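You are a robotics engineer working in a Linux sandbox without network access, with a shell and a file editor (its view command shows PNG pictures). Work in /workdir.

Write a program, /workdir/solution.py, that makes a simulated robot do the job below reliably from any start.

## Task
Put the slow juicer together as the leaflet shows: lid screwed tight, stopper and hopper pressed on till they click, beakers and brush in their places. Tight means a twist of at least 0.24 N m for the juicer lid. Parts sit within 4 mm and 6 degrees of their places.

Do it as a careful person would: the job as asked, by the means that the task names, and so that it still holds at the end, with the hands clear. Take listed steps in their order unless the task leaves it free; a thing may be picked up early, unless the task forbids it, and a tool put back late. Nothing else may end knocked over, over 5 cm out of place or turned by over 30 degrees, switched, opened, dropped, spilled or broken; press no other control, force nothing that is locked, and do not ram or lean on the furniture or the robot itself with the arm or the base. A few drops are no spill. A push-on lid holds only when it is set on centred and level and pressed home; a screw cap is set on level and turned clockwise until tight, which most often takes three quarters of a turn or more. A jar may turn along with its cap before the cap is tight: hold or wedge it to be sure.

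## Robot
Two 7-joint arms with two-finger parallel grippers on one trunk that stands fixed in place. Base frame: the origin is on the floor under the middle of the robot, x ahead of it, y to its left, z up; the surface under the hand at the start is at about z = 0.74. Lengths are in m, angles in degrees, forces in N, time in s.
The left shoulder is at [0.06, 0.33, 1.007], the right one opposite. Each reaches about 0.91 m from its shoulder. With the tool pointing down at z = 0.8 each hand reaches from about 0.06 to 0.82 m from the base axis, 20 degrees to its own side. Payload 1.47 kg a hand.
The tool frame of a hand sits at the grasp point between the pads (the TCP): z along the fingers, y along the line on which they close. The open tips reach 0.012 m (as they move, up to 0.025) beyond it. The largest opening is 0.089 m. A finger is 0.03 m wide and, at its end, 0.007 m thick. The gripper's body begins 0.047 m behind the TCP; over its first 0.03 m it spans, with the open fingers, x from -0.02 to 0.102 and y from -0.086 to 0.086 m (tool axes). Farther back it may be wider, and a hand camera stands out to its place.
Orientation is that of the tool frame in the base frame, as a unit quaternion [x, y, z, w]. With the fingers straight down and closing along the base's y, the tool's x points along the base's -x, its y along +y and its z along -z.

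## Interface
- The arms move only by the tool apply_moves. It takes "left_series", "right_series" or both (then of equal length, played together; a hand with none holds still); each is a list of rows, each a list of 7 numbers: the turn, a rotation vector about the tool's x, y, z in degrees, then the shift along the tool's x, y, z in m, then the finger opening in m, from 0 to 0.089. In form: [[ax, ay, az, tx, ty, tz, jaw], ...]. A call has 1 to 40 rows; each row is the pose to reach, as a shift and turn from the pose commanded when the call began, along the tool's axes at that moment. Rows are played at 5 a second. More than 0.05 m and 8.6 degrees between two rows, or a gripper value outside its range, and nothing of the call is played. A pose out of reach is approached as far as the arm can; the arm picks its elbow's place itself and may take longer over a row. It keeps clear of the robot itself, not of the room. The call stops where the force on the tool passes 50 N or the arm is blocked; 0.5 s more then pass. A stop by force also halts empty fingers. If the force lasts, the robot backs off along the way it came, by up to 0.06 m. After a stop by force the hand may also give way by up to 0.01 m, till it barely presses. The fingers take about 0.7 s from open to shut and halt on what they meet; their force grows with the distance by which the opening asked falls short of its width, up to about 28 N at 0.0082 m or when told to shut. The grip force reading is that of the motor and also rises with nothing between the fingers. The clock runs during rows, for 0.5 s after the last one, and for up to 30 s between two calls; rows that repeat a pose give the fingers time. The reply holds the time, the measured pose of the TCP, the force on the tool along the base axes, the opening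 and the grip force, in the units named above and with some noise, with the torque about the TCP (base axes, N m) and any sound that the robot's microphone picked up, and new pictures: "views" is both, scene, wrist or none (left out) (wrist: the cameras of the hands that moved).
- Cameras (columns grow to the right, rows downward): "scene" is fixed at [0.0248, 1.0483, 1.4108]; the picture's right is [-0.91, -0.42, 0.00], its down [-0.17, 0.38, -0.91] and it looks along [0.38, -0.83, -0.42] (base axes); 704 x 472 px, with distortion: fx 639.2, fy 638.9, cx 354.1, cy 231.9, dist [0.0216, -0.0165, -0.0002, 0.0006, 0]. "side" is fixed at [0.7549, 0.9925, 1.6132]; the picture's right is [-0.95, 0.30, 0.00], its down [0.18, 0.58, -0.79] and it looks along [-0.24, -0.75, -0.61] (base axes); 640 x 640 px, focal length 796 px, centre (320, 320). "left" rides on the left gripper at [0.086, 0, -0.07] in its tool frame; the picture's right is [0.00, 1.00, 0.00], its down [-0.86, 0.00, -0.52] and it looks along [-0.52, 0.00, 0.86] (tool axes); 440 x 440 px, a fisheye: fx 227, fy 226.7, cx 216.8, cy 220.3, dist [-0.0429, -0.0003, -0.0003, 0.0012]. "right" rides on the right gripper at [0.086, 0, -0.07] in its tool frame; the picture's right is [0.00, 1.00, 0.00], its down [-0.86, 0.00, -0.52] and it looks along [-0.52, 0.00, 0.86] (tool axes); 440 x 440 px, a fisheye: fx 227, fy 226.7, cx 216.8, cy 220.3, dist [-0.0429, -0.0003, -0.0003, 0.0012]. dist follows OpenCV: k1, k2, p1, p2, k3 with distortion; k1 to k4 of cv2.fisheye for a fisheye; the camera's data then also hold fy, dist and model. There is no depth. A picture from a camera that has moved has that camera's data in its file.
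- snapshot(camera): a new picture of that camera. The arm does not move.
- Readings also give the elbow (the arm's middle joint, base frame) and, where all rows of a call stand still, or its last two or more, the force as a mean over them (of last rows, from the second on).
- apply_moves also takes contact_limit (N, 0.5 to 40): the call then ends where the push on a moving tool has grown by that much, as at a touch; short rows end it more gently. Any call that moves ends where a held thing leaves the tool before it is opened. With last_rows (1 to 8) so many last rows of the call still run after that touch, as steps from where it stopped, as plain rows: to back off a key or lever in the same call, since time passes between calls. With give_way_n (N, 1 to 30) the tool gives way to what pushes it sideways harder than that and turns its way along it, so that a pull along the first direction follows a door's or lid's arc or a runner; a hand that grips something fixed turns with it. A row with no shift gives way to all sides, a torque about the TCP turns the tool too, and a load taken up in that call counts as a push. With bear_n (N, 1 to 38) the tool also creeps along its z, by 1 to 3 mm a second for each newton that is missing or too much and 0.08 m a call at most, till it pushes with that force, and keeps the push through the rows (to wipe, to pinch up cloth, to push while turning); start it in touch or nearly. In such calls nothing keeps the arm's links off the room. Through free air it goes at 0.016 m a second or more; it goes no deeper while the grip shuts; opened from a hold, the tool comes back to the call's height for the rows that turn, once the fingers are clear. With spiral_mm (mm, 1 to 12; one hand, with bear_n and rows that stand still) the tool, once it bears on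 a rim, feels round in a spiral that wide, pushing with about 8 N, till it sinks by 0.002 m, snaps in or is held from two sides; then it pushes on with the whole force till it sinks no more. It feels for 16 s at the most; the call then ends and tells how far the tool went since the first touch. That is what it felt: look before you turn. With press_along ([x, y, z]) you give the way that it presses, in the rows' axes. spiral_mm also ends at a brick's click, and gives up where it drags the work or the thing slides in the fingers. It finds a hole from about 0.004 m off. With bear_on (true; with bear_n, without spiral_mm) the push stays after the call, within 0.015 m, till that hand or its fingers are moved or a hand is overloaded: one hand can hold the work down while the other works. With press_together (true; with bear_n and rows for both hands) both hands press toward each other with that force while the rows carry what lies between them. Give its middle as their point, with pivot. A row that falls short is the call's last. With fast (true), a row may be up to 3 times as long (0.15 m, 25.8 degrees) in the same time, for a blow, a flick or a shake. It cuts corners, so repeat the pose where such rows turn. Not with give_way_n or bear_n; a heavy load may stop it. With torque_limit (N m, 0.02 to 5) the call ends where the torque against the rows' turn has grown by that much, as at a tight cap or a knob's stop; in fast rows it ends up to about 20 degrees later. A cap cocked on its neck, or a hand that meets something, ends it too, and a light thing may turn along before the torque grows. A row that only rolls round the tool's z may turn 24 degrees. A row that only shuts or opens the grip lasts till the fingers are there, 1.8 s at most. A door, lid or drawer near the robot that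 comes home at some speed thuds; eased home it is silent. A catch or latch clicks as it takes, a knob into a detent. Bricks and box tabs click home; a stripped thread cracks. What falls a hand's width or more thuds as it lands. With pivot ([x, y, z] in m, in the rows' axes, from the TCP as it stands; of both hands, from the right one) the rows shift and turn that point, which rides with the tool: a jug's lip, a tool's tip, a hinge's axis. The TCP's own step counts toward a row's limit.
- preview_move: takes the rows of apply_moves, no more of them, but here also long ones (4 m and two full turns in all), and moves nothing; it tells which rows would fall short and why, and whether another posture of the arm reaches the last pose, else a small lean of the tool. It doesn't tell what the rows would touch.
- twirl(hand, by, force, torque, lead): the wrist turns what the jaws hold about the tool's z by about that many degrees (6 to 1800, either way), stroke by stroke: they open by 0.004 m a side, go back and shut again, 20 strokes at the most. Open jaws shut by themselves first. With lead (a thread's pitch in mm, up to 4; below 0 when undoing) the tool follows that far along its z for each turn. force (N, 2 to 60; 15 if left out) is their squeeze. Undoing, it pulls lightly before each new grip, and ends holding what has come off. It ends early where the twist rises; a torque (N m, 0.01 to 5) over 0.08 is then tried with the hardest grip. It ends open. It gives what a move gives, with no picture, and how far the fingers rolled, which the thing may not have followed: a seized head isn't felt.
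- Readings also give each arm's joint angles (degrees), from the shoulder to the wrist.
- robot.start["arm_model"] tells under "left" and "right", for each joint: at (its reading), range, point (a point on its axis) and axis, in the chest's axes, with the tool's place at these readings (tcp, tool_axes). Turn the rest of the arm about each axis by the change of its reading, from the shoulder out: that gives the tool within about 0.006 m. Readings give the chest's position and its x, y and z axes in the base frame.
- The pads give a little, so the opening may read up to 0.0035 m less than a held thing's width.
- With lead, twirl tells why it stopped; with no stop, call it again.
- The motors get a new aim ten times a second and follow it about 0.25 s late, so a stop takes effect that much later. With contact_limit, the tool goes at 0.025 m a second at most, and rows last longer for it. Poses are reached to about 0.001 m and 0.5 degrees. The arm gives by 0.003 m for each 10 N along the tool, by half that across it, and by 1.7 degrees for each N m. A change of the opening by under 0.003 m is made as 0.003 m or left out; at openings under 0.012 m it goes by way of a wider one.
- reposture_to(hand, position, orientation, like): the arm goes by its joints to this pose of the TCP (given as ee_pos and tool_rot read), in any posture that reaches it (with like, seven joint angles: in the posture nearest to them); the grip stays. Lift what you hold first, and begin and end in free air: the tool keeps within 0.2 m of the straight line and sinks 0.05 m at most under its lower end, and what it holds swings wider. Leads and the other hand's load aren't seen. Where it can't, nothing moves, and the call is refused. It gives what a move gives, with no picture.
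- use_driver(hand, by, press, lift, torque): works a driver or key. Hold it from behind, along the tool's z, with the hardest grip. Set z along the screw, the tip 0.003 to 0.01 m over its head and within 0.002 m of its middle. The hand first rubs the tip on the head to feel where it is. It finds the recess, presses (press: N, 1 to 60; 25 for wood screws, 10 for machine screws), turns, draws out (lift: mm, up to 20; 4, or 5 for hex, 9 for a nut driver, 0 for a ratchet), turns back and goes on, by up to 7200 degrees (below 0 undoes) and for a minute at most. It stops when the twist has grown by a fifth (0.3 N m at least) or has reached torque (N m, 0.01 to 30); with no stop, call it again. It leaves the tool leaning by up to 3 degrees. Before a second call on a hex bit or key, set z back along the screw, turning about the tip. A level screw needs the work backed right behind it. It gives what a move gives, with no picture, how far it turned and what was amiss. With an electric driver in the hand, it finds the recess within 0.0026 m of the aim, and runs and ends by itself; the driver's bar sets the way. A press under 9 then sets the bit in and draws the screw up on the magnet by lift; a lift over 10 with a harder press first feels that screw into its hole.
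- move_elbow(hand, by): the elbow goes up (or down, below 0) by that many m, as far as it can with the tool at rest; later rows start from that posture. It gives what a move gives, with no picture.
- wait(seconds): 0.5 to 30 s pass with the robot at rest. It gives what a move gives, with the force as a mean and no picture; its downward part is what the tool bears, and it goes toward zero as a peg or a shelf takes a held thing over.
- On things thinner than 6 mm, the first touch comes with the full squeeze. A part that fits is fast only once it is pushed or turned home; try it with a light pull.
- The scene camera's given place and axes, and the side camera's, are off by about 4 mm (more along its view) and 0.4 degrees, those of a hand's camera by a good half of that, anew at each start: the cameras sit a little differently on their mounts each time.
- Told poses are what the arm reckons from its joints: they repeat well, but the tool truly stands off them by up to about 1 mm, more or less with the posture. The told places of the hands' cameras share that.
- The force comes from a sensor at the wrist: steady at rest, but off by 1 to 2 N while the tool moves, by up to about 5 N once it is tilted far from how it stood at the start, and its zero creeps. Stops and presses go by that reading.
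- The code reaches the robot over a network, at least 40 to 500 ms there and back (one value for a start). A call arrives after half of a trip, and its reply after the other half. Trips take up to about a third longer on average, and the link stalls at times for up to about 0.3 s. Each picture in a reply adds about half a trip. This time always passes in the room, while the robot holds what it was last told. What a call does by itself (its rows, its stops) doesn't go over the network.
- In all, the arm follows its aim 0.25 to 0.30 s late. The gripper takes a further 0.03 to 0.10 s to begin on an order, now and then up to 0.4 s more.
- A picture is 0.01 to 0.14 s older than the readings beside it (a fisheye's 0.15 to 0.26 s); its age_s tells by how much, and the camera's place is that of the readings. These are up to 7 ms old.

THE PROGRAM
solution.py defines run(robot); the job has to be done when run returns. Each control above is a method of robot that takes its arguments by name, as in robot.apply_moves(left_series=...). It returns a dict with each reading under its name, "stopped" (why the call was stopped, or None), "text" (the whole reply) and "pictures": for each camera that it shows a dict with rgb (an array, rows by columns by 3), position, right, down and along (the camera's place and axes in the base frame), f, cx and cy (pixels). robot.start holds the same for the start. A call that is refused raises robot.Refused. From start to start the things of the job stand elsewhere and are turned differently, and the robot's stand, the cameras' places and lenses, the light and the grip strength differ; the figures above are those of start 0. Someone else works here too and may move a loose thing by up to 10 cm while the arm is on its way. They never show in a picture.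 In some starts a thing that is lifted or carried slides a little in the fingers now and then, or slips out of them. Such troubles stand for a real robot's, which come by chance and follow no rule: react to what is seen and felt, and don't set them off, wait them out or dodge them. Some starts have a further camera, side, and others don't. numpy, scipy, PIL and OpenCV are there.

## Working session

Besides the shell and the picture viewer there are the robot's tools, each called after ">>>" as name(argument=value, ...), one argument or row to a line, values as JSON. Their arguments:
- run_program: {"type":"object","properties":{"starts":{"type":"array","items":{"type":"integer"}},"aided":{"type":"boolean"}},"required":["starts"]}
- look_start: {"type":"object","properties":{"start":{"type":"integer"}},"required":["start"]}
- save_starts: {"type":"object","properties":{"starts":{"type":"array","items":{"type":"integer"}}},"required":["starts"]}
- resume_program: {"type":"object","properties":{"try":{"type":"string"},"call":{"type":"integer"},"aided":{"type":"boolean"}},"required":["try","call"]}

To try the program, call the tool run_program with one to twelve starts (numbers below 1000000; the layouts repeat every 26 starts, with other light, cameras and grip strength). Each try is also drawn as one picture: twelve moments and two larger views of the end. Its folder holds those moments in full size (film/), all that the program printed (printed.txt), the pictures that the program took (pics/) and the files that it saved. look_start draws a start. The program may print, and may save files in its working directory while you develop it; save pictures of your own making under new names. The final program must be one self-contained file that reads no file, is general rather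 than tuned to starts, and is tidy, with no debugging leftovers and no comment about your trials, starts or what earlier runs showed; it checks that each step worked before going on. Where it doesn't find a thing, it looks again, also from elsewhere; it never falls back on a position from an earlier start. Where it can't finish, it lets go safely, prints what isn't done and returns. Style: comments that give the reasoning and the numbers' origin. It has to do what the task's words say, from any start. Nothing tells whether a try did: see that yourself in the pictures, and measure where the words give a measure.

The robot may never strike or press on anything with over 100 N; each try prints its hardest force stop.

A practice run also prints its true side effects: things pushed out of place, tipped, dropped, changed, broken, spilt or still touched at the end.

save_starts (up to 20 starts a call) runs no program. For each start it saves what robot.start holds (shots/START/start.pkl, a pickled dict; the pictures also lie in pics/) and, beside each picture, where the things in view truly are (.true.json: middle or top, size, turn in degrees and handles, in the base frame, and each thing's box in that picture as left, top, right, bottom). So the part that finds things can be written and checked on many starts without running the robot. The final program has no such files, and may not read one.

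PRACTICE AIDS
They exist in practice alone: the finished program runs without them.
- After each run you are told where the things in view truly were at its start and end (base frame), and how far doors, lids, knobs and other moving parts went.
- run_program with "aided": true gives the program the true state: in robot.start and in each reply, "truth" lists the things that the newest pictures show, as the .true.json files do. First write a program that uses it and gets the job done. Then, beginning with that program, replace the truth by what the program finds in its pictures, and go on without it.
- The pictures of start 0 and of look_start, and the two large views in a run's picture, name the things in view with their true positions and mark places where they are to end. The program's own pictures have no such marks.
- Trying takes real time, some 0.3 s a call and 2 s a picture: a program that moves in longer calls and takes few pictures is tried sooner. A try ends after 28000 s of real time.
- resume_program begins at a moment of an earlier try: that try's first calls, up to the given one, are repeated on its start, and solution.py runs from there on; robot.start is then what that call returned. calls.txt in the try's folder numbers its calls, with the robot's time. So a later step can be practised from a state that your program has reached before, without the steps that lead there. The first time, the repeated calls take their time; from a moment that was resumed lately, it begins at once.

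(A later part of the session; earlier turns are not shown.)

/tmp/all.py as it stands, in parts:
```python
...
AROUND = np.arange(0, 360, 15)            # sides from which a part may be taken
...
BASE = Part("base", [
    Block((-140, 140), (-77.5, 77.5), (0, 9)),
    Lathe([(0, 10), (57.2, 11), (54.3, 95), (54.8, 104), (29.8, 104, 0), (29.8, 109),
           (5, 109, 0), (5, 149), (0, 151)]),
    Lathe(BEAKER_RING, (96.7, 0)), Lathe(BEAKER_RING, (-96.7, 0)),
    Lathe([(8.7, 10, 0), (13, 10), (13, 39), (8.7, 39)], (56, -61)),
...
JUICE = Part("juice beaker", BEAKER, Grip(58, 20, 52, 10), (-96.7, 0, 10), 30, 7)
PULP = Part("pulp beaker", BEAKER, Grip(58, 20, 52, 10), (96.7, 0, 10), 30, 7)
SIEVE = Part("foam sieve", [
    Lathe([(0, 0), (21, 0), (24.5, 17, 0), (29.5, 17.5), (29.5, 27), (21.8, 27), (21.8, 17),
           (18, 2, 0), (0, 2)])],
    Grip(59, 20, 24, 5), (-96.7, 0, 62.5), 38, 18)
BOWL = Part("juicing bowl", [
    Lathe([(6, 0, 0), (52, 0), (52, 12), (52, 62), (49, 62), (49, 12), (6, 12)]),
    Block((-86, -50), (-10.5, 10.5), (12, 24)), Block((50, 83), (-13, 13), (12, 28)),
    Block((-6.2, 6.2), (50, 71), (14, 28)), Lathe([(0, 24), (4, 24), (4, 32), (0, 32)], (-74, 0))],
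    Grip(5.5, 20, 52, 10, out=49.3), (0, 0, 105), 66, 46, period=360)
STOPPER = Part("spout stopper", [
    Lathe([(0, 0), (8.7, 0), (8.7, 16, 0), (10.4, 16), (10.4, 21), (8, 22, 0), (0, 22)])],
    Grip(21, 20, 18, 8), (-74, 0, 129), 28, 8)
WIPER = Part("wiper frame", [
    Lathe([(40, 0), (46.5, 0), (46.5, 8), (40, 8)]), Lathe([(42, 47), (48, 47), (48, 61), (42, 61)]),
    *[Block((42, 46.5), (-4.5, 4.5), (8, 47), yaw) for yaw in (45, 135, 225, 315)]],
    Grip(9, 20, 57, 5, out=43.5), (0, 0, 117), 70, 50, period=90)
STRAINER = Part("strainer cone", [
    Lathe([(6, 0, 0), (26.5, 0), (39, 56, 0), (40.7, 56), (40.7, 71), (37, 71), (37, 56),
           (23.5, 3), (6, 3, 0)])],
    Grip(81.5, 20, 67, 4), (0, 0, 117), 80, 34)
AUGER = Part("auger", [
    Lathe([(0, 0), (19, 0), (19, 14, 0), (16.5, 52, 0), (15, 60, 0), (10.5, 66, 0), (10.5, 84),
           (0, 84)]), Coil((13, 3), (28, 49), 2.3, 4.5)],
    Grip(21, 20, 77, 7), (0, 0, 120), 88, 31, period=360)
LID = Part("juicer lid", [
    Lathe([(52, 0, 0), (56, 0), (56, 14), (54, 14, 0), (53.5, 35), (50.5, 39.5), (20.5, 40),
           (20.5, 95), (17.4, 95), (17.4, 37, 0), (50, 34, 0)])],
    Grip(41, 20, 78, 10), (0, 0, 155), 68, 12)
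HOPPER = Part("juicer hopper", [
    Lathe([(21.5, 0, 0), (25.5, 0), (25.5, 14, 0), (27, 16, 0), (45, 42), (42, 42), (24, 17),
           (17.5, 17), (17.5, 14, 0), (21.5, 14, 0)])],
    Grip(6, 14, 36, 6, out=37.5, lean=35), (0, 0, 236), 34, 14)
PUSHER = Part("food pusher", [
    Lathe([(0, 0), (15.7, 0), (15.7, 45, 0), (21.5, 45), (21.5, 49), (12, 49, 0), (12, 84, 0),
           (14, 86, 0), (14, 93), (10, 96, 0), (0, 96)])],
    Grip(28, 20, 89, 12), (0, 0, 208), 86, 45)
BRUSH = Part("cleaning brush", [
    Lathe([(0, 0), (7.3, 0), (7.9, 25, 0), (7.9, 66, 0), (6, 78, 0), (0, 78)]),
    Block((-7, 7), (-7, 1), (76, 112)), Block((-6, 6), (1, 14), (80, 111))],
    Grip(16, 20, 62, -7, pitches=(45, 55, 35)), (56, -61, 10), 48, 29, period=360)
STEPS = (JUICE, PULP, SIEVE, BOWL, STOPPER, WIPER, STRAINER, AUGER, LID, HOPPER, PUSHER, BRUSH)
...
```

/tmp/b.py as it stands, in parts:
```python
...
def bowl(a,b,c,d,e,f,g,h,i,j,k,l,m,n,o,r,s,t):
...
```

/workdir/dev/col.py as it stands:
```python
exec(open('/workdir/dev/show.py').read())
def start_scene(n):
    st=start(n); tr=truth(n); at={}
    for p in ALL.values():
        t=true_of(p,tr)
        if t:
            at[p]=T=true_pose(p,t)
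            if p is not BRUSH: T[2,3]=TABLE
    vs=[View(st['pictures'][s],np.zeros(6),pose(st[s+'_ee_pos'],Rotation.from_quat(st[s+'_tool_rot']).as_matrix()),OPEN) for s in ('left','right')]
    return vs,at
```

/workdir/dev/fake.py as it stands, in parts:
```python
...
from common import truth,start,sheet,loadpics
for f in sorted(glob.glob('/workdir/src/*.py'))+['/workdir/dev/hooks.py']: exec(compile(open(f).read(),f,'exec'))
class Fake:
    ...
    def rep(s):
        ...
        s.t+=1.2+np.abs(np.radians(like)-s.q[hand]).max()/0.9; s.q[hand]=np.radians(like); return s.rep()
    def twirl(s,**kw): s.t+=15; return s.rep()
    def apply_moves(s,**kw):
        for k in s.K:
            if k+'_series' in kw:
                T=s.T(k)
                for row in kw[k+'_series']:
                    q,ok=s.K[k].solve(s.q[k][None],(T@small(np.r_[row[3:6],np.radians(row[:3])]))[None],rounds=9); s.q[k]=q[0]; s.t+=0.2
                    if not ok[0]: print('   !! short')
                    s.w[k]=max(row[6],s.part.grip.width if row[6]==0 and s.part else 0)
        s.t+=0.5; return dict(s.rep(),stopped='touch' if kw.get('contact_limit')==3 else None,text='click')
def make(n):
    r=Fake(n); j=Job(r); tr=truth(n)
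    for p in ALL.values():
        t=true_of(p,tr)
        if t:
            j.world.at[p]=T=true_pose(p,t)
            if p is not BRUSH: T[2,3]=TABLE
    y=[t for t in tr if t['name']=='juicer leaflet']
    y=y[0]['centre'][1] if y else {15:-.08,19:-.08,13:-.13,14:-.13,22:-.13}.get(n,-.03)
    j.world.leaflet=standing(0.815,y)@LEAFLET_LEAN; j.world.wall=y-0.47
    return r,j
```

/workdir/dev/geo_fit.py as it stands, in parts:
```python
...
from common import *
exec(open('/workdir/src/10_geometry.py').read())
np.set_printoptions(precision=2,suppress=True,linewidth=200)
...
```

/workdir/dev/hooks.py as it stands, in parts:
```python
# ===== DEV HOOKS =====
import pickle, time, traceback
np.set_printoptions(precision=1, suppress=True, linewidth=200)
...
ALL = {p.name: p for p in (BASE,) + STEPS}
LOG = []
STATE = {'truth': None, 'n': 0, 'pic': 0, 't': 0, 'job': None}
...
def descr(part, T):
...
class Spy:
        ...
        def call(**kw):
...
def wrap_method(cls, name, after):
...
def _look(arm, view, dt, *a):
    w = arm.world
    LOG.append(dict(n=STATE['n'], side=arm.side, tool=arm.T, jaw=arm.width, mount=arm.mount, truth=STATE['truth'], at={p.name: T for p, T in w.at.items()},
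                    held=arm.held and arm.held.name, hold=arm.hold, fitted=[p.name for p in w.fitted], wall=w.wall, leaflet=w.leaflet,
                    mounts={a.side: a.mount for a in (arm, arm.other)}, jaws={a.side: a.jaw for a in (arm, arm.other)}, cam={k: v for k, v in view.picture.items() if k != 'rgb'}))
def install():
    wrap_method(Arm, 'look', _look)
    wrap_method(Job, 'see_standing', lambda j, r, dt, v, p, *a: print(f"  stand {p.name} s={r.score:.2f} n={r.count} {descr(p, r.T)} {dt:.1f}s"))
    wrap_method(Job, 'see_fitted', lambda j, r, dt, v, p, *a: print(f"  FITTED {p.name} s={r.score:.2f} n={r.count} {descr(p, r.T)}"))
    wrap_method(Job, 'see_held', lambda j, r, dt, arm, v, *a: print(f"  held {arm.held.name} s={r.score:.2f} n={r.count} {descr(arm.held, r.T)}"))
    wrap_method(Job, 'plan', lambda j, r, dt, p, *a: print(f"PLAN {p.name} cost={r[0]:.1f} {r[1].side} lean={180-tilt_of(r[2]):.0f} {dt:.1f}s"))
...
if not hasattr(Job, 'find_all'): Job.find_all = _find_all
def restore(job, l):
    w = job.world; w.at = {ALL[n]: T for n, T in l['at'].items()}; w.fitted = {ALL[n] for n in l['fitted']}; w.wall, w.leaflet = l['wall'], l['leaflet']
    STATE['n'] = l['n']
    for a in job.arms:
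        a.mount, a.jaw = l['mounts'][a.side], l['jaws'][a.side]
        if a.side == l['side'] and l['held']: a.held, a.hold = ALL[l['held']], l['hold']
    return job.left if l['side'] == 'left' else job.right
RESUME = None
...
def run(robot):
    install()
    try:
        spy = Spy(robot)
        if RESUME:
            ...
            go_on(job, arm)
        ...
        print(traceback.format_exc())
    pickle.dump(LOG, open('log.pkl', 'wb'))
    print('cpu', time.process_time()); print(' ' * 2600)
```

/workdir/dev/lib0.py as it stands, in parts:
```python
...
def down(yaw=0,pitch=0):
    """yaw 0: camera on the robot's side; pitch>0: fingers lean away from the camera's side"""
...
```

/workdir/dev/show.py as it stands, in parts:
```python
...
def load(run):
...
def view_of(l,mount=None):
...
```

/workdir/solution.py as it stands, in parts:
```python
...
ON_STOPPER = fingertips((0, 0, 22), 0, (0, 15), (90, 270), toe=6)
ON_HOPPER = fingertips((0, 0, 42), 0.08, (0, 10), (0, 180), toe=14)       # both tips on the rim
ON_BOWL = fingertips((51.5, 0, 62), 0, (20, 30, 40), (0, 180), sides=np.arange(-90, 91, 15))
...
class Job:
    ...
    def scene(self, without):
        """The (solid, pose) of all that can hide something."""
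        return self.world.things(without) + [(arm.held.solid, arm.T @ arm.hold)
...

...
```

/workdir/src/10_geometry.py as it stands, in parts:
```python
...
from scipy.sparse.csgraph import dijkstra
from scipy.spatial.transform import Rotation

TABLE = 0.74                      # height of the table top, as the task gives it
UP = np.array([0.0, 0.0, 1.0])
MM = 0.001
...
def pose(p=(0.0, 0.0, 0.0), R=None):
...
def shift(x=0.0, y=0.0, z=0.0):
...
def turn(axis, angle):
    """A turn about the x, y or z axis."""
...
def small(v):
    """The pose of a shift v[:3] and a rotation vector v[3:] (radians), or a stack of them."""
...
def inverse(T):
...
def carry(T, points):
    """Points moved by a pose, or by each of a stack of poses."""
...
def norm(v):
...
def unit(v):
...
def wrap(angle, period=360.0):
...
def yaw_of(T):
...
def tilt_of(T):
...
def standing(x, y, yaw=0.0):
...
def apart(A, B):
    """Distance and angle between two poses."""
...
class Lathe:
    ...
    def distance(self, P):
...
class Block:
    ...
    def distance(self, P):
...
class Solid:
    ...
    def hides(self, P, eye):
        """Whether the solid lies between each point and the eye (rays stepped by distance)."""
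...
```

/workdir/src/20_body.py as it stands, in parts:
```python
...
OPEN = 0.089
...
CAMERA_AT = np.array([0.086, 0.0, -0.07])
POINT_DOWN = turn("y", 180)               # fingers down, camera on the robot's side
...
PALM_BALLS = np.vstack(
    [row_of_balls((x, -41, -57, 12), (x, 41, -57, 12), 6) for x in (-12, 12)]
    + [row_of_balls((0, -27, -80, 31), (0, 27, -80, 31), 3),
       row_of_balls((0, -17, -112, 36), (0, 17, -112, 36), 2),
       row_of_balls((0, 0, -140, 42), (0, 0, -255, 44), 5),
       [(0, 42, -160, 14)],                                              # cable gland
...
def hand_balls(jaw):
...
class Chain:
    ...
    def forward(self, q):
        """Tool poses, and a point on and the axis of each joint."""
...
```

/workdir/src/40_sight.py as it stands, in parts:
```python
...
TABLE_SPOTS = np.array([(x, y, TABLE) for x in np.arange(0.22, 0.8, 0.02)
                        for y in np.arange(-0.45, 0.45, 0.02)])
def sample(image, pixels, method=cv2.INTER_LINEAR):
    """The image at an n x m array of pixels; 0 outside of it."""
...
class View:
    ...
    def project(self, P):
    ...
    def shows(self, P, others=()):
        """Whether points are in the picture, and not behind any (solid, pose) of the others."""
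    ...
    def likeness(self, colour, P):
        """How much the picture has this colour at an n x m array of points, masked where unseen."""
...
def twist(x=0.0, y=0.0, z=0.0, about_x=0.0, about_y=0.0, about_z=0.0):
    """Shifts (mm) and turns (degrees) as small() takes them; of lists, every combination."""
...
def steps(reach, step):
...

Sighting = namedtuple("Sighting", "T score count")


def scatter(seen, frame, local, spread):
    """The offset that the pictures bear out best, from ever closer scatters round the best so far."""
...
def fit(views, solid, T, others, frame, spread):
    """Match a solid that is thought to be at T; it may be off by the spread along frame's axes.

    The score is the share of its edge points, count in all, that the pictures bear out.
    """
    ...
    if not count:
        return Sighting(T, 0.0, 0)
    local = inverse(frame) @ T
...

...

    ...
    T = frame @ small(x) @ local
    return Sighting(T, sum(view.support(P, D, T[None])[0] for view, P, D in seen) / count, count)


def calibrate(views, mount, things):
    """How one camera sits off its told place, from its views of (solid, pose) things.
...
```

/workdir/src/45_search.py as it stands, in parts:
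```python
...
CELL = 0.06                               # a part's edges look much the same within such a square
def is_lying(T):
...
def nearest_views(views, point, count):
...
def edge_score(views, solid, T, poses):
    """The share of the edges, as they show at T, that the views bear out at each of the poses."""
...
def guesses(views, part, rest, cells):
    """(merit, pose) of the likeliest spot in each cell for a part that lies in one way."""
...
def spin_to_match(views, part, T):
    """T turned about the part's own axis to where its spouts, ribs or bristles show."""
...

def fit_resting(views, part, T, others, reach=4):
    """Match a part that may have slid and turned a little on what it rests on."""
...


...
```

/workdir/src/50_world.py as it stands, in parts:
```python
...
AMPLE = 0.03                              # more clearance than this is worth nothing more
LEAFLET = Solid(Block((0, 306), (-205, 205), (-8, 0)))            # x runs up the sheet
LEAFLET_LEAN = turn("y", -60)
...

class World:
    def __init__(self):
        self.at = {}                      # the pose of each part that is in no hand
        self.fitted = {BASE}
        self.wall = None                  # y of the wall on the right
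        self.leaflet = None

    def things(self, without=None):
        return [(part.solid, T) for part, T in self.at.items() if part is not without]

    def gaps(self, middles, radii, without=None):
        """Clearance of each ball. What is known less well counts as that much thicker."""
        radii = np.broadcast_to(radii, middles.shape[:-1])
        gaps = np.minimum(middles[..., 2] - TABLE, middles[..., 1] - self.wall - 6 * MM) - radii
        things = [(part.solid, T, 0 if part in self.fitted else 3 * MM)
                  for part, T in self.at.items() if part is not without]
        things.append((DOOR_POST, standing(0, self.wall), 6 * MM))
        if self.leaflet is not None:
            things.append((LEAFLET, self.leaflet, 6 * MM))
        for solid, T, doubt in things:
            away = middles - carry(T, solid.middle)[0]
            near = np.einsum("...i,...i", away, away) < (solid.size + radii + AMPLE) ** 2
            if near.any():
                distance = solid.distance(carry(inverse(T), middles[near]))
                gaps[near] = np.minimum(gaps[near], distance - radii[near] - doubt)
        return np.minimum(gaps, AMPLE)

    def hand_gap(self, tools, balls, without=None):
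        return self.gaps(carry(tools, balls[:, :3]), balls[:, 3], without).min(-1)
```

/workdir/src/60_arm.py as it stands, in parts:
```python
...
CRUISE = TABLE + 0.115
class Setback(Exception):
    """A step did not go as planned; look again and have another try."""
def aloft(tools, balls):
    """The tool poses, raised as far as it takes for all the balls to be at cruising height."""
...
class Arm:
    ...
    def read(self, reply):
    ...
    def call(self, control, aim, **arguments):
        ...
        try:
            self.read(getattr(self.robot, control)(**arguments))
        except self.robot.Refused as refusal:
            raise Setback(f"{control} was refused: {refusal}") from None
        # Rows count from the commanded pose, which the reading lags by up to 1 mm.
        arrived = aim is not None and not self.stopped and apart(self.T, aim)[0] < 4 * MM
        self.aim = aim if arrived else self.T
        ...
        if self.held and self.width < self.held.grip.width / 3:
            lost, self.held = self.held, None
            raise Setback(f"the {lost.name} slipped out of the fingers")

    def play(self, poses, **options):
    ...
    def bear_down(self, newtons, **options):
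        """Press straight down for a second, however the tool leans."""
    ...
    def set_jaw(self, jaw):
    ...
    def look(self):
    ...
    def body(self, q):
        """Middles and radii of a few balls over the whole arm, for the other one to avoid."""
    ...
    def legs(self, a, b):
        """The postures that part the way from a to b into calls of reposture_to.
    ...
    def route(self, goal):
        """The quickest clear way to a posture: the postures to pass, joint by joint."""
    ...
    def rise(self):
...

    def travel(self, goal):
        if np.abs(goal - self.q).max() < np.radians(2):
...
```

```bash
cd /workdir && python - <<'E'
p='src/45_search.py'; s=open(p).read()
s=s[:s.index("def fit_resting(")]+'''class Sighting:
    """A part matched near the pose T, from which it may be off by the spread along frame's axes."""

    def __init__(self, views, part, T, others, frame, spread):
        self.T, self.score, self.count = fit(views, part.solid, T, others, frame, spread)
        P = carry(self.T, part.body.points)
        colour = np.ma.concatenate([np.ma.zeros(1)] + [
            view.likeness(part.colour, P[None])[0][view.shows(P, others)] for view in views])
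        self.shade = colour.mean()
        self.merit = self.score + 0.5 * self.shade
        # A part that is there bears out over half of its edges; clutter reaches a third.
        self.sure = self.count >= 15 and self.score > 0.38 and self.shade > 0.12


def sight_resting(views, part, T, others, reach=4):
    """Match a part that may have slid (mm) and turned a little on what it rests on."""
    return Sighting(views, part, T, others, pose(carry(T, part.solid.middle)[0]),
                    twist(reach, reach, about_z=4 if part.period or is_lying(T) else 0))


def sight_either(views, part, T, others, frame, close, wide):
    """Match within the close spread, unless the wide one clearly does better."""
    near, far = (Sighting(views, part, T, others, frame, spread) for spread in (close, wide))
    far = Sighting(views, part, far.T, others, frame, wide / 3)     # its edges as they now show
    return far if far.score > near.score + 0.05 else near


def search(views, part, rests, cells, others):
    """The sure sightings of a part that rests in one of these ways in one of the cells."""
    def vacant(T):
        P = carry(T, part.body.points)
        return all(np.mean(solid.distance(carry(inverse(at), P)) < 2 * MM) < 0.2 for solid, at in others)

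    found = sorted((guess for rest in rests for guess in guesses(views, part, rest, cells)),
                   key=lambda guess: -guess[0])
    found = [guess for guess in found[:20] if vacant(guess[1])][:8]
    sightings = []
    for merit, T in found:
        if merit > 0.7 * found[0][0]:
            near = nearest_views(views, carry(T, part.solid.middle)[0], 5)
            for _ in range(2 if part.period else 1):
                seen = sight_resting(near, part, spin_to_match(near, part, T), others)
                T = seen.T
            sightings.append(seen)
    return [seen for seen in sightings if seen.sure]
'''
open(p,'w').write(s)
p='src/40_sight.py'; s=open(p).read()
s=s.replace('''Sighting = namedtuple("Sighting", "T score count")


''','').replace("return Sighting(T, 0.0, 0)","return T, 0.0, 0").replace("return Sighting(T, sum(view.support(P, D, T[None])[0] for view, P, D in seen) / count, count)","return T, sum(view.support(P, D, T[None])[0] for view, P, D in seen) / count, count")
s=s.replace("    The score is the share of its edge points, count in all, that the pictures bear out.","    Gives its pose, the share of its edge points that the pictures bear out, and their number.")
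open(p,'w').write(s)

p='src/50_world.py'; s=open(p).read()
a=s.index("class World"); b=s.index("    def gaps(")
s=s[:a]+'''class World:
    def __init__(self):
        self.at = {}                      # the pose of each part that is neither held nor lost
        self.lost = {}                    # where a lost part was last known to be
        self.fitted = {BASE}
        self.wall = None                  # y of the wall on the right
        self.leaflet = None

    def things(self, without=None):
        return [(part.solid, T) for part, T in self.at.items() if part is not without]

    def seat(self, part):
        return self.at[part.host] @ part.place

    def move(self, part, T):
        """A part is seen at T, and so is what sits on it."""
        for guest in self.fitted:
            if guest.host is part:
                self.move(guest, T @ inverse(self.at[part]) @ self.at[guest])
        self.at[part] = T

    def lose(self, part, T):
        for guest in [guest for guest in self.fitted if guest.host is part]:
            self.lose(guest, self.at[guest])
        self.at.pop(part, None)
        self.fitted.discard(part)
        self.lost[part] = T

'''+s[b:]
s=s.replace("        self.fitted = {BASE}\n","        self.fitted = set()               # the base, and the parts that are in their places on it\n")
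s+='''
    def free_spot(self, part):
        """A point on the table with room round it for a part and a hand, handy for both arms."""
        taken = np.vstack([carry(T, solid.points) for solid, T in self.things(part)])[:, :2]
        room = KDTree(taken).query(TABLE_SPOTS[:, :2])[0].clip(None, part.solid.size + 0.05)
        return TABLE_SPOTS[np.argmax(room - 0.1 * norm((TABLE_SPOTS[:, :2] - (0.42, 0)) * (3, 1)))]
'''
open(p,'w').write(s)
p='src/10_geometry.py'; s=open(p).read()
s=s.replace("from scipy.spatial.transform","from scipy.spatial import KDTree\nfrom scipy.spatial.transform"); open(p,'w').write(s)

p='src/60_arm.py'; s=open(p).read()
s=s.replace('''            lost, self.held = self.held, None
''','''            lost, self.held = self.held, None
            self.world.lose(lost, self.T @ self.hold)
''')
a=s.index("    def travel(")
s=s[:a]+'''    def swing(self, q, halvings=3):
        """One leg of a route. The robot keeps wider margins, and refuses fewer short legs."""
        tool = self.chain.forward(q[None])[0][0]
        try:
            self.call("reposture_to", tool, hand=self.side, position=tool[:3, 3].tolist(),
                      orientation=Rotation.from_matrix(tool[:3, :3]).as_quat().tolist(),
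                      like=np.degrees(q).tolist())
        except self.robot.Refused:
            if halvings:
                self.swing((self.q + q) / 2, halvings - 1)
                self.swing(q, halvings - 1)
            else:
                self.move(tool, contact_limit=5)
        if self.stopped or apart(self.T, tool)[0] > 0.01:
            raise Setback(f"the {self.side} arm was held up on its way")

    def travel(self, goal):
        if np.abs(goal - self.q).max() > np.radians(2):
            self.rise()
            for q in self.route(goal):
                self.swing(q)

    def rest(self):
        self.travel(self.resting)
'''
s=s.replace('''        try:
            self.read(getattr(self.robot, control)(**arguments))
        except self.robot.Refused as refusal:
            raise Setback(f"{control} was refused: {refusal}") from None
''','''        self.read(getattr(self.robot, control)(**arguments))
''')
open(p,'w').write(s)
E
cat > src/65_plans.py <<'E'


# ---------------------------------------------------------------------------
# Choosing an arm, a grip and a posture
# ---------------------------------------------------------------------------

BACK = 0.045                              # this far back along its fingers a hand is off any part

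Option = namedtuple("Option", "cost arm index q")


def visits(tools, jaw, rise=0.0):
    """For each tool pose a hand's way: down from aloft, in along its fingers, and straight up."""
    back = tools @ shift(z=-BACK)
    return np.stack([aloft(back, hand_balls(jaw)), back, tools, shift(z=rise) @ tools], 1)


def rise_from(part, T):
    """How far a part has to go up from T to travel."""
    return max(CRUISE - carry(T, part.solid.points)[:, 2].min() + 2 * MM, part.free)


def spin_costs(part):
    """What it costs to put a part on its seat turned by each of AROUND from the leaflet's way.

    The bowl's lug fits one way only. The brush can be turned once it stands.
    """
    off = np.abs(wrap(AROUND, part.period or 1))
    return off / 60 if part is BRUSH else np.where(off < 1, 0, np.inf if part is BOWL else 6)


class Planner:
    def __init__(self, world, arms):
        self.world, self.arms = world, arms
        self.random = np.random.default_rng(0)
        self.whim = 0.0                   # chance added to all costs, so that tries differ

    def hand_cost(self, part, paths, jaw, last_jaw):
        """How tight these ways past a part are for the hand; infinite where it has no room."""
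        fingers = np.full(len(paths), AMPLE)
        for k in range(paths.shape[1] - 1, 0, -1):
            live = fingers > 0
            poses = np.linspace(paths[live, k - 1], paths[live, k], 4, axis=1)
            balls = hand_balls(last_jaw if k == paths.shape[1] - 1 else jaw)
            fingers[live] = np.minimum(fingers[live], self.world.hand_gap(poses, balls, part).min(1))
        palm = self.world.hand_gap(paths[:, 2], PALM_BALLS).clip(None, 0.02)
        return np.where((fingers > 0.3 * MM) & (palm > 3 * MM),
                        2 * (1 - fingers.clip(None, 0.01) / 0.01) + 2 * (1 - palm / 0.02), np.inf)

    def grip_visits(self, part, T, tools):
        paths = visits(tools, part.grip.open, rise_from(part, T))
        return paths, self.hand_cost(part, paths, part.grip.open, part.grip.width)

    def touch_visits(self, part, touches):
        paths = visits(self.world.at[part] @ touches.tools, touches.jaw)
        return paths, self.hand_cost(part, paths, touches.jaw, touches.jaw) + touches.rank

    def reach(self, arm, paths, cost, other=None):
        q, cost = arm.reach(paths, cost, other)
        return q, cost + self.whim * self.random.random(len(cost))

    def options(self, paths, cost, arms, other=None):
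        """The paths that one of these arms can follow, best first."""
        found = []
        for arm in arms:
            q, costs = self.reach(arm, paths, cost, other)
            costs += 0.1 * norm(q - arm.q)
            found += [Option(costs[k], arm, k, q[k]) for k in np.flatnonzero(np.isfinite(costs))]
        return sorted(found, key=lambda option: option.cost)

    def grips(self, part, target, spin_cost):
        """Each arm's best grip on a part with which it can also be put on the target."""
        source, tools, sides = self.world.at[part], part.grip.tools, np.arange(len(AROUND))
        picks, pick_cost = self.grip_visits(part, source, source @ tools)
        puts, put_cost = self.grip_visits(part, target, target @ tools)
        # A grip goes on to the target in the same style, from any side at the cost of that spin.
        styles = np.arange(len(tools))[:, None] // len(sides) * len(sides)
        onward = styles + (np.arange(len(tools))[:, None] + sides) % len(sides)
        found = []
        for arm in self.arms:
            q0, cost0 = self.reach(arm, picks, pick_cost + part.grip.rank)
            q1, cost1 = self.reach(arm, puts[:, ::-1], put_cost)
            cost = cost0 + 0.1 * norm(q0 - arm.q) + np.min(
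                cost1[onward] + spin_cost + 0.2 * norm(q1[onward] - q0[:, None]), 1)
            if np.isfinite(cost.min()):
                found.append(Option(cost.min(), arm, cost.argmin(), q0[cost.argmin()]))
        return sorted(found, key=lambda option: option.cost)

    def begin(self, options, jaw):
        """Travel to the beginning of the best option, with the other arm out of the way."""
        if not options:
            raise Setback("no hand can get at it")
        _, arm, index, q = options[0]
        arm.other.rest()
        if jaw != arm.jaw:
            arm.rise()
            arm.set_jaw(jaw)
        arm.travel(q)
        return arm, index
E
cat > src/68_scout.py <<'E'


# ---------------------------------------------------------------------------
# Keeping what is known of the room true to the pictures
# ---------------------------------------------------------------------------

TABLE_CELLS = np.array([(x, y, 0) for x in np.arange(0.21, 0.82, CELL)
                        for y in np.arange(-0.57, 0.6, CELL)])
# Large and plain parts come first, as those found tell what they hide of the others.
FINDING_ORDER = (BASE, BOWL, LID, WIPER, PULP, STRAINER, HOPPER, AUGER, JUICE, PUSHER, SIEVE,
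                 BRUSH, STOPPER)


def in_place(part, T, seat):
    """Within the task's 4 mm and 6 degrees, less a little for what the cameras miss."""
    off = inverse(seat) @ T
    middle = part.solid.middle * UP
    return (norm(carry(off, middle)[0] - middle) < 3.5 * MM and tilt_of(off) < 5.5
            and (part is not BOWL or abs(yaw_of(off)) < 5.5))


class Scout:
    def __init__(self, world, arms, planner):
        self.world, self.arms, self.planner = world, arms, planner

    def scene(self, without):
        """The (solid, pose) of all that can hide something."""
        return self.world.things(without) + [(arm.held.solid, arm.T @ arm.hold)
                                             for arm in self.arms if arm.held not in (None, without)]

    def look_from(self, tools, cost, arms):
        clear = self.world.hand_gap(tools, hand_balls(OPEN)) > 0.02
        options = self.planner.options(tools[:, None], np.where(clear, cost, np.inf),
                                       [arm for arm in arms if not arm.held])
        return [self.planner.begin(options, OPEN)[0].look()] if options else []

    def tour(self, arm):
        """Four views of the arm's half of the table, its camera to a different side in each."""
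        side = -arm.inward
        return [view for x, y, yaw in ((0.42, 0.16, 90), (0.44, 0.2, 180), (0.62, 0.2, 270), (0.64, 0.2, 45))
                for view in self.look_from(
                    (shift(x, side * y, TABLE + 0.29) @ turn("z", side * yaw) @ POINT_DOWN)[None], 0, [arm])]

    def look_at(self, point, views):
        """One more view of a point, from a side that the views have not seen it from."""
        tools = np.array([shift(*point[:2], max(point[2], TABLE + 0.05) + up) @ turn("z", yaw)
                          @ shift(x=-out) @ POINT_DOWN
                          for yaw in AROUND[::2] for up in (0.12, 0.22, 0.3) for out in (0.04, 0.15)])
        eyes = carry(tools, CAMERA_AT)[:, 0]
        cost = 8 * norm(eyes - point)
        for view in views:
            cost += 3 * np.maximum(0, unit(eyes - point) @ unit(view.eye - point)) ** 8
        for solid, T in self.world.things():
            local = carry(inverse(T), np.vstack([point, eyes]))
            cost += [3 * solid.hides(local[:1], eye)[0] for eye in local[1:]]
        return views + self.look_from(tools, cost, self.arms)

    def find_room(self, views):
        """The wall, from the line where the table meets it, and the leaflet, from its outline."""
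        line = np.linspace((0.25, 0, TABLE), (0.8, 0, TABLE), 60)
        ys = np.arange(-0.8, -0.4, 0.002)
        support = sum(view.support(line, np.tile([1.0, 0, 0], (len(line), 1)), small(twist(y=ys / MM)))
                      for view in views)
        self.world.wall = ys[np.flatnonzero(support > 0.6 * support.max())[-1]]
        poses = small(twist(steps(100, 5), steps(250, 5))) @ standing(0.8, 0) @ LEAFLET_LEAN
        T = poses[np.argmax(edge_score(views, LEAFLET, poses[len(poses) // 2], poses))]
        self.world.leaflet = fit(views, LEAFLET, T, [], pose(T[:3, 3]), twist(5, 5, about_z=2))[0]

    def survey(self):
        world = self.world
        world.wall = self.arms[1].chain.shoulder[1] - 0.16      # until it is seen, keep close in
        tours = {arm: self.tour(arm) for arm in self.arms}
        views = sum(tours.values(), [])
        self.find_room(views)
        for part in FINDING_ORDER:
            rest = part.on_side if part is BRUSH else part.upright
            if found := search(views, part, [rest], TABLE_CELLS, world.things()):
                world.at[part] = max(found, key=lambda seen: seen.merit).T
            else:
                world.lost[part] = standing(0.5, 0)
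        for arm, tour in tours.items():
            arm.mount = calibrate(tour, arm.mount, world.things())
        for part, T in world.at.items():
            T = sight_resting(views, part, T, self.scene(part)).T
            world.at[part] = sight_resting(views, part, spin_to_match(views, part, T), self.scene(part)).T
        world.fitted = {BASE} & set(world.at)

    def confirm(self, views, part, reach=4):
        """Measure a part anew. One that is not where it was counts as lost."""
        T = self.world.at[part]
        seen = sight_resting(views, part, T, self.scene(part), reach)
        if not seen.sure:
            self.world.lose(part, T)
            raise Setback(f"the {part.name} is not where it was")
        self.world.move(part, seen.T)

    def confirm_near(self, view, part):
        """Measure a part, and its neighbours as far as they show well."""
        self.confirm([view], part, 6)
        for other, T in list(self.world.at.items()):
            if other is not part and (other is BASE or other not in self.world.fitted):
                P = carry(T, other.body.points)
                if norm(P - view.eye).min() < 0.28 and view.shows(P, self.scene(other)).mean() > 0.8:
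                    self.confirm([view], other, 2)

    def see_held(self, arm, view):
        """Measure how the part sits in the fingers. It can slide and swing between the pads."""
        part, loose = arm.held, arm.held.grip.by_wall
        spins = 1 if loose or part.period or tilt_of(arm.hold) < 170 else 0
        seen = sight_either([view], part, arm.T @ arm.hold, self.scene(part), arm.T @ part.grip.point,
                            twist(0.7, 0.5, 0.4, 0.7, 1, 2 * spins),
                            twist(3, 1, 5, 5 if loose else 1.5, 8, (4 if loose else 2) * spins))
        if seen.sure:
            arm.hold = inverse(arm.T) @ seen.T

    def sight_seated(self, views, part, T):
        spins = 1 if part.period else 0
        return sight_either(views, part, T, self.scene(part), pose(carry(T, part.solid.middle)[0]),
                            twist(1.2, 1.2, 0.7, 1, 1, 3 * spins), twist(4, 4, 9, 7, 7, 8 * spins))

    def settle(self, part, seen):
        """Note where a part has been seen, and whether that is its place."""
        world = self.world
        world.lost.pop(part, None)
        world.at[part] = seen.T
        if part is BASE:
            world.fitted.add(part)
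        elif part.host in world.fitted:
            seat = shift(z=part.proud / 2) @ world.seat(part)
            if in_place(part, seen.T, seat):
                middle = carry(seen.T, part.solid.middle * UP)[0]
                world.at[part] = shift(*middle[:2], seat[2, 3]) @ turn("z", yaw_of(seen.T))
                world.fitted.add(part)

    def check_place(self, view, part, T):
        """See whether a part that was let go at T is in its place; in doubt, from a second side."""
        views = [view]
        for again in (False, True):
            if again:
                views = self.look_at(carry(T, part.solid.height * UP)[0], views)
            if (seen := self.sight_seated(views, part, T)).sure:
                self.settle(part, seen)
                if part in self.world.fitted:
                    return
        if not seen.sure:
            self.world.lose(part, T)
        raise Setback(f"the {part.name} is not in its place")

    def hunt(self, part):
        """Look for a lost part in ever wider circles, in any way that it can lie."""
        world, views = self.world, []
        last = world.lost[part]
        point = np.r_[carry(last, part.solid.middle)[0, :2], TABLE + 0.03]
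        rests = [part.upright] if part is BASE else [part.upright, part.on_side, part.on_head]
        for radius in (0.16, 0.32, 2.0):
            if radius < 1:
                views = self.look_at(point, self.look_at(point, views))
            else:
                views = [view for arm in self.arms for view in self.tour(arm)]
            others = self.scene(part)
            found = search(views, part, rests, TABLE_CELLS[norm((TABLE_CELLS - point)[:, :2]) < radius], others)
            if part.host in world.fitted and norm(world.seat(part)[:2, 3] - point[:2]) < radius:
                found.append(self.sight_seated(views, part, spin_to_match(views, part, world.seat(part))))
            if found := [seen for seen in found if seen.sure]:
                return self.settle(part, max(found, key=lambda seen: seen.merit))
        raise Setback(f"the {part.name} is nowhere to be seen")
E
cat > src/70_job.py <<'E'


# ---------------------------------------------------------------------------
# The job
# ---------------------------------------------------------------------------

TRIES = 9                                 # for each part
TOUCH = 4                                 # N; the force reading wanders by 2 N on the move
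FEEL = 2 * MM                             # a row this short ends gently at a touch
LID_TORQUE = 0.38                         # N m: the 0.24 asked for, and half as much again
LID_PITCH = 4                             # mm a turn: the lid sinks 2 mm in its half turn


class Job:
    def __init__(self, robot):
        self.robot, self.world = robot, World()
        self.arms = [Arm(robot, side, self.world) for side in ("left", "right")]
        self.arms[0].other, self.arms[1].other = self.arms[::-1]
        self.planner = Planner(self.world, self.arms)
        self.scout = Scout(self.world, self.arms, self.planner)
        self.fastened = set()
        self.misses = 0                   # tries at putting a part with the present grip

    # -- taking and letting go

    def enter(self, arm, tool):
        """Bring the open fingers round a part, feeling for anything in their way."""
        if not arm.move(tool @ shift(z=-BACK), tool, contact_limit=TOUCH + 2):
            arm.move(arm.aim @ shift(z=-BACK))
            raise Setback("the fingers met something")

    def leave(self, arm, jaw):
        if arm.held:
            self.world.at[arm.held], arm.held = arm.T @ arm.hold, None
        arm.set_jaw(jaw)
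        arm.move(arm.aim @ shift(z=-BACK), step=0.012)

    def lift(self, part, options):
        world, grip = self.world, part.grip
        arm, k = self.planner.begin(options, grip.open)
        self.scout.confirm_near(arm.look(), part)
        back = world.at[part] @ grip.tools[k] @ shift(z=-BACK)
        if apart(back, arm.aim)[0] > 0.03:
            arm.move(back, contact_limit=TOUCH + 2)
            self.scout.confirm([arm.look()], part)
        self.enter(arm, world.at[part] @ grip.tools[k])
        arm.set_jaw(0)
        # Shutting has drawn the part to the middle. It still rests, so its height is known.
        seen = sight_resting([arm.look()], part, world.at[part], self.scout.scene(part), 2)
        if not seen.sure or abs(arm.width - grip.width) > min(5 * MM, grip.width * 0.6):
            self.leave(arm, grip.open)
            raise Setback(f"the fingers missed the {part.name}")
        del world.at[part]
        arm.held, arm.hold, self.misses = part, inverse(arm.T) @ seen.T, 0
        high = shift(z=rise_from(part, seen.T)) @ arm.aim
        arm.move(shift(z=0.015) @ arm.aim, step=5 * MM)
        arm.move(high, step=0.012)
        return arm

    def places_aside(self, part):
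        spot = pose(self.world.free_spot(part) - TABLE * UP)
        lying = [spot @ turn("z", heading) @ part.on_side for heading in AROUND[::3]]
        return lying if part is BRUSH else [spot @ part.upright] + lying

    def take(self, part):
        """Take a part so that it can go on its seat; failing that, first to where there is room."""
        planner, world = self.planner, self.world
        target = shift(z=part.proud + part.drop) @ world.seat(part)
        if options := planner.grips(part, target, spin_costs(part)):
            return self.lift(part, options)
        source = world.at[part]
        for place in self.places_aside(part):
            world.at[part] = place
            onward = planner.grips(part, target, spin_costs(part))
            world.at[part] = source
            if onward and (options := planner.grips(part, place, 0)):
                self.set_aside(self.lift(part, options), [place])
                return self.lift(part, planner.grips(part, target, spin_costs(part)))
        world.lose(part, source)
        raise Setback(f"no hand can get at the {part.name}")

    def hover(self, arm, target, spin_cost, height):
        """Carry the held part to a height over a target. Gives the spin chosen, or None."""
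        spins = np.array([turn("z", yaw) for yaw in AROUND])
        tools = target @ spins @ inverse(arm.hold)
        paths, cost = self.planner.grip_visits(arm.held, target, shift(z=2 * MM) @ tools)
        if options := self.planner.options(paths[:, ::-1], cost + spin_cost, [arm]):
            _, k = self.planner.begin(options, 0)
            if apart(shift(z=height) @ tools[k], arm.aim)[0] > 0.01:
                if not arm.move(shift(z=height) @ tools[k], contact_limit=TOUCH):
                    arm.move(paths[k, -1])
                    raise Setback(f"the {arm.held.name} met something on its way down")
            return spins[k]
        return None

    def set_aside(self, arm, places):
        part = arm.held
        for place in places:
            if (spin := self.hover(arm, place, 0, 0.025)) is not None:
                self.scout.see_held(arm, arm.look())
                tool = place @ spin @ inverse(arm.hold)
                arm.move(shift(z=0.015) @ tool, shift(z=-0.01) @ tool, step=FEEL, contact_limit=TOUCH)
                self.leave(arm, part.grip.open)
                self.world.at[part] = place @ spin
                return
        raise Setback(f"no way to set the {part.name} down")

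    def put(self, arm):
        world, part = self.world, arm.held

        def tool():
            return shift(z=part.proud + part.drop) @ world.seat(part) @ spin @ inverse(arm.hold)

        def stuck():
            return arm.T[2, 3] - tool()[2, 3] > 3.5 * MM

        self.misses += 1
        free = part.free - part.drop
        for _ in range(3):
            spin = self.hover(arm, shift(z=part.proud + part.drop) @ world.seat(part), spin_costs(part), free)
            if spin is None:
                raise Setback(f"the {part.name} sits askew in the fingers")
            # Part and host are measured in one picture, so the camera's own error drops out.
            before, view = tool(), arm.look()
            self.scout.see_held(arm, view)
            self.scout.confirm([view], part.host, 2)
            if np.less(apart(before, tool()), (4 * MM, 4)).all():
                break
        arm.clicked = False
        arm.move(shift(z=free - 8 * MM) @ tool())
        if arm.move(shift(z=part.meets - part.drop + 6 * MM) @ tool(), contact_limit=TOUCH):
            arm.move(shift(z=0 if part.drop else -5 * MM) @ tool(), step=FEEL, contact_limit=TOUCH)
        if stuck():
            self.scout.see_held(arm, arm.look())
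        if stuck():
            arm.bear_down(4)
        if stuck():
            arm.bear_down(6, spiral_mm=4)
        if stuck():
            arm.move(shift(z=free + tool()[2, 3] - arm.T[2, 3]) @ arm.aim, step=0.008)
            raise Setback(f"the {part.name} does not go down")
        if arm.clicked:
            self.fastened |= {part} & {STOPPER, HOPPER}
        self.leave(arm, part.grip.open)
        self.scout.check_place(arm.look(), part, shift(z=part.proud) @ world.seat(part) @ spin)

    # -- fastening

    def touch(self, arm, tool):
        arm.move(shift(z=0.012) @ tool, contact_limit=TOUCH)
        if arm.move(shift(z=-8 * MM) @ tool, step=FEEL, contact_limit=TOUCH - 1):
            self.leave(arm, arm.jaw)
            raise Setback("the fingertips found nothing to press on")

    def press_home(self, arm, tool):
        """Press harder and harder until it clicks; push fits take up to about 35 N."""
        arm.clicked = False
        self.touch(arm, tool)
        for newtons in (12, 20, 29, 38):
            if not arm.clicked:
                arm.bear_down(newtons)
        self.leave(arm, arm.jaw)
        if not arm.clicked:
            raise Setback("no click was heard")

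    def press_stopper(self):
        """The spout overhangs the base, so the other hand holds the bowl's far side down."""
        planner = self.planner
        presses, press_cost = planner.touch_visits(STOPPER, ON_STOPPER)
        holds, hold_cost = planner.touch_visits(BOWL, ON_BOWL)
        hold_cost -= ON_BOWL.tools[:, 0, 3] / 0.02              # the longer the lever, the better
        pairs = []
        for press in planner.options(presses, press_cost, self.arms):
            pairs += [(press, hold) for hold in planner.options(holds, hold_cost, [press.arm.other], press.q)[:1]]
            if len(pairs) == 8:
                break
        if not pairs:
            raise Setback("there is no room for both hands")
        press, hold = min(pairs, key=lambda pair: pair[0].cost + pair[1].cost)
        planner.begin([hold], 0)
        press.arm.set_jaw(0)
        press.arm.travel(press.q)
        self.touch(hold.arm, holds[hold.index, 2])
        try:
            # 38 N at 22 mm outside the bowl's foot is matched by 15 N even at its side.
            hold.arm.bear_down(15, bear_on=True)
            self.press_home(press.arm, presses[press.index, 2])
        finally:
            self.leave(hold.arm, 0)
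        return press.arm

    def press_hopper(self):
        paths, cost = self.planner.touch_visits(HOPPER, ON_HOPPER)
        arm, k = self.planner.begin(self.planner.options(paths, cost, self.arms), ON_HOPPER.jaw)
        self.scout.confirm([arm.look()], HOPPER, 2)
        self.press_home(arm, self.world.at[HOPPER] @ ON_HOPPER.tools[k])
        return arm

    def screw_lid(self):
        """Turn the lid clockwise by its chute; the lug in the base's fork holds the bowl."""
        tools = LID.grip.tools[:len(AROUND)]                    # those along the lid's axis
        paths = visits(self.world.at[LID] @ tools, LID.grip.open)
        options = self.planner.options(paths, np.zeros(len(paths)), self.arms)
        arm, k = self.planner.begin(options, LID.grip.open)
        self.scout.confirm([arm.look()], LID, 2)
        self.enter(arm, self.world.at[LID] @ tools[k])
        # The second call tries the twist once more with a fresh grip, after any play has gone.
        for by in (720, 45):
            arm.call("twirl", None, hand=arm.side, by=by, torque=LID_TORQUE, lead=LID_PITCH)
        tight, arm.jaw = "rose to the torque" in arm.text, arm.width
        self.leave(arm, LID.grip.open)
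        if not tight:
            raise Setback("the lid did not come tight")
        return arm

    def turn_brush(self):
        """Turn the standing brush by its head until the bristles face as in the leaflet."""
        world, grip = self.world, BRUSH_HEAD
        tools, rank = grip.tools[::6], grip.rank[::6]           # pads on the head's flat sides
        for _ in range(4):
            T = world.at[BRUSH]
            wrong = yaw_of(inverse(world.seat(BRUSH)) @ T)
            if abs(wrong) < 3:
                break
            for angle in (-wrong, -wrong / 2):
                arc = np.array([turn("z", angle * k / 4) for k in range(1, 5)])
                turned = T @ arc @ tools[:, None]
                paths = np.hstack([visits(T @ tools, grip.open)[:, :3], turned,
                                   turned[:, -1:] @ shift(z=-BACK)])
                cost = self.planner.hand_cost(BRUSH, paths, grip.open, grip.open) + rank
                if options := self.planner.options(paths, cost, self.arms):
                    break
            arm, k = self.planner.begin(options, grip.open)
            self.enter(arm, paths[k, 2])
            arm.set_jaw(0)
            turned = arm.move(*paths[k, 3:-1], contact_limit=2 * TOUCH)
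            world.at[BRUSH] = T @ turn("z", angle if turned else yaw_of(inverse(T) @ arm.T @ inverse(tools[k])))
            self.leave(arm, grip.open)
            self.scout.check_place(arm.look(), BRUSH, world.at[BRUSH])

    # -- the whole

    def assemble(self, part):
        """One try at bringing a part home, from whatever state things are in."""
        world = self.world
        for lost in (BASE, *STEPS):
            if lost in world.lost:
                self.scout.hunt(lost)
        holder = next((arm for arm in self.arms if arm.held), None)
        if holder and (holder.held is not part or self.misses >= 2):
            holder = self.set_aside(holder, self.places_aside(holder.held))
        if part not in world.fitted:
            self.fastened.discard(part)
            self.put(holder or self.take(part))
        fasten = {STOPPER: self.press_stopper, LID: self.screw_lid, HOPPER: self.press_hopper}.get(part)
        if fasten and part not in self.fastened:
            arm = fasten()
            self.fastened.add(part)
            world.fitted.discard(part)
            self.scout.check_place(arm.look(), part, world.at[part])
            world.at[part][2, 3] = world.seat(part)[2, 3]
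        if part is BRUSH:
            self.turn_brush()
        self.fastened.add(part)

    def undone(self):
        return [part for part in STEPS if part not in self.world.fitted & self.fastened]

    def attempt(self, action, *arguments):
        try:
            action(*arguments)
        except (Setback, self.robot.Refused) as setback:
            print(f"Setback: {setback}")

    def run(self):
        self.scout.survey()
        tries = Counter()
        while (undone := self.undone()) and tries[undone[0]] < TRIES:
            self.planner.whim = max(0, tries[undone[0]] - 1)
            tries[undone[0]] += 1
            self.attempt(self.assemble, undone[0])
        for arm in self.arms:
            if arm.held:
                self.attempt(self.set_aside, arm, self.places_aside(arm.held))
            self.attempt(arm.rest)
        if undone:
            print("Not done:", ", ".join(part.name for part in undone))
        else:
            print("The juicer is put together.")


def run(robot):
    Job(robot).run()
E
python - <<'E'
p='/workdir/dev/hooks.py'; s=open(p).read()
a=s.index("def install():"); b=s.index("def restore(")
s=s[:a]+'''def brief(p, r): return f"{p.name} s={r.score:.2f} h={r.shade:.2f} n={r.count} {'' if r.sure else 'UNSURE '}{descr(p, r.T)}"
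def wrap_fn(name, after):
    f = globals()[name]
    def g(*a, **k):
        r = f(*a, **k); after(r, sys._getframe(1).f_code.co_name, *a); return r
    globals()[name] = g
def install():
    wrap_method(Arm, 'look', _look)
    wrap_fn('sight_resting', lambda r, by, v, p, *a: print(f"  {by} {brief(p, r)}"))
    wrap_fn('sight_either', lambda r, by, v, p, T, *a: print(f"  {by} {brief(p, r)} d={apart(T, r.T)[0]*1e3:.1f}"))
    wrap_method(Planner, 'grips', lambda j, r, dt, p, *a: print(f"PLAN {p.name} " + (f"cost={r[0].cost:.1f} {r[0].arm.side} lean={180-tilt_of(p.grip.tools[r[0].index]):.0f}" if r else 'none') + f" {dt:.1f}s"))
    wrap_method(Scout, 'find_room', lambda j, r, dt, *a: print(f"ROOM wall={j.world.wall:.3f} leaflet={j.world.leaflet[:2,3]*1e3} {yaw_of(j.world.leaflet):.1f}"))
    wrap_method(Scout, 'hunt', lambda j, r, dt, p: print(f"HUNT {p.name} {descr(p, j.world.at[p])} {dt:.0f}s"))
'''+s[b:]
s=s.replace("import pickle, time, traceback","import pickle, sys, time, traceback").replace("job.left if l['side'] == 'left' else job.right","job.arms[l['side'] == 'right']")
s=s.replace("    STATE['n'] = l['n']\n","    STATE['n'] = l['n']; job.fastened = set(w.fitted); w.lost = {ALL[n]: T for n, T in l.get('lost', {}).items()}\n").replace("wall=w.wall,","lost={p.name: T for p, T in w.lost.items()}, wall=w.wall,")
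s=s.replace("    pickle.dump(LOG,","""    try: pickle.dump([robot.snapshot(camera=c).get('truth') for c in ('scene', 'right')], open('end.pkl', 'wb'))
    except Exception: pass
    pickle.dump(LOG,""")
open(p,'w').write(s)
p='/workdir/dev/fake.py'; s=open(p).read()
s=s.replace("    return r,j","    j.world.fitted.add(BASE)\n    return r,j").replace("s.t+=15; return s.rep()","s.t+=15; return dict(s.rep(),text='rose to the torque')").replace("text='click')","text='heard: snap' if kw.get('bear_n',0)>10 else '')")
s+='''
class Seen:
    def __init__(s,views,part,T,*a): s.T=T; s.sure=True; s.merit=1
def blind():
    Arm.look=lambda s:None; globals().update(sight_resting=Seen,sight_either=Seen); Scout.confirm_near=lambda *a:None
'''
open(p,'w').write(s)
E
cat > dev/p1.py <<'E'
exec(open('/workdir/dev/fake.py').read()); blind()
wrap_method(Job,'lift',lambda j,arm,dt,p,o: out.append(f"{p.name.split()[-1][:3]}:{arm.side[0]}{180-tilt_of(p.grip.tools[o[0].index]):.0f}/{o[0].cost:.0f}"))
for n in map(int,sys.argv[1:]) if len(sys.argv)>1 else range(26):
    r,j=make(n); out=[]; t0=time.time()
    for p in STEPS:
        r.part=p
        if p not in j.world.at: out.append(p.name[-4:]+':?'); j.world.at[p]=j.world.seat(p); j.world.fitted.add(p)
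        try: j.assemble(p)
        except Setback as e:
            out.append(f'[{p.name}: {e}]')
            for a in j.arms: a.held=None
            j.world.at[p]=j.world.seat(p); j.world.fitted.add(p); j.world.lost={}
    print(n,' '.join(out),f'T={r.t:.0f} calls={r.calls} cpu={time.time()-t0:.0f}',flush=True)
E
(python dev/p1.py 0 4 > /tmp/o1 2>&1 &  python dev/p1.py 5 17 > /tmp/o2 2>&1; wait); cat /tmp/o1 /tmp/o2
cat > /tmp/r.py <<'E'
exec(open('/workdir/dev/col.py').read())
np.set_printoptions(precision=2)
for p,P0 in ((BASE,BASE.body.points[(BASE.body.points[:,2]>.03)&(BASE.body.points[:,2]<.085)]),(BRUSH,np.linspace((0,0,.01),(0,0,.07),12)),(STOPPER,np.linspace((0,0,.008),(0,0,.018),8))):
  C=[]
  for n in range(0,26,2):
    vs,at=start_scene(n)
    for v in vs if p in at else []:
        P=P0[~p.solid.hides(P0,carry(inverse(at[p]),v.eye)[0])] if p is BASE else P0; P=carry(at[p],P); P=P[v.shows(P,[(o.solid,U) for o,U in at.items() if o is not p])]
        if len(P)>5: C.append(np.median(sample(v.tint,v.project(P)[None])[0],0))
  print(p.name,np.median(C,0),np.std(C,0))
L=load(14); w=World(); Scout(w,None,None).find_room([view_of(l) for l in L[:8]]); print(w.wall,w.leaflet[:3,3]*1e3,yaw_of(w.leaflet))
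E
python /tmp/r.py
```

```text
0 bea:r0/0 bea:r0/0 sie:l0/2 bow:l0/1 sto:l0/3 fra:r0/2 con:r0/2 aug:r15/4 lid:r0/1 hop:l35/0 pus:r30/2 bru:l45/4 T=367 calls=213 cpu=18
4 bea:l0/0 bea:l15/4 sie:l0/2 bow:l0/1 sto:l0/2 fra:r0/3 con:r6/4 aug:r15/2 lid:r15/1 hop:l35/0 pus:r30/2 bru:r55/4 [cleaning brush: no hand can get at it] T=342 calls=200 cpu=34
5 bea:r0/1 bea:r0/1 sie:l0/2 bow:l0/1 sto:r0/2 fra:r0/2 con:r0/2 aug:r0/1 lid:r0/1 hop:l35/0 pus:r15/1 bru:l45/6 [cleaning brush: no hand can get at it] T=352 calls=200 cpu=17
17 bea:l0/1 bea:r0/1 sie:r0/2 bow:l0/0 sto:l0/2 fra:r0/2 con:r0/2 aug:r15/4 lid:r0/0 hop:l35/0 pus:l15/1 [cleaning brush: no hand can get at the cleaning brush] T=318 calls=184 cpu=19
base [-1.11  0.98 -0.01] [0.11 0.09 0.01]
cleaning brush [-0.32 -0.44  0.54] [0.08 0.07 0.04]
spout stopper [-0.35  0.39  0.7 ] [0.21 0.06 0.1 ]
-0.48599999999999977 [823.46 -32.06 740.  ] -0.25876648957938786
```

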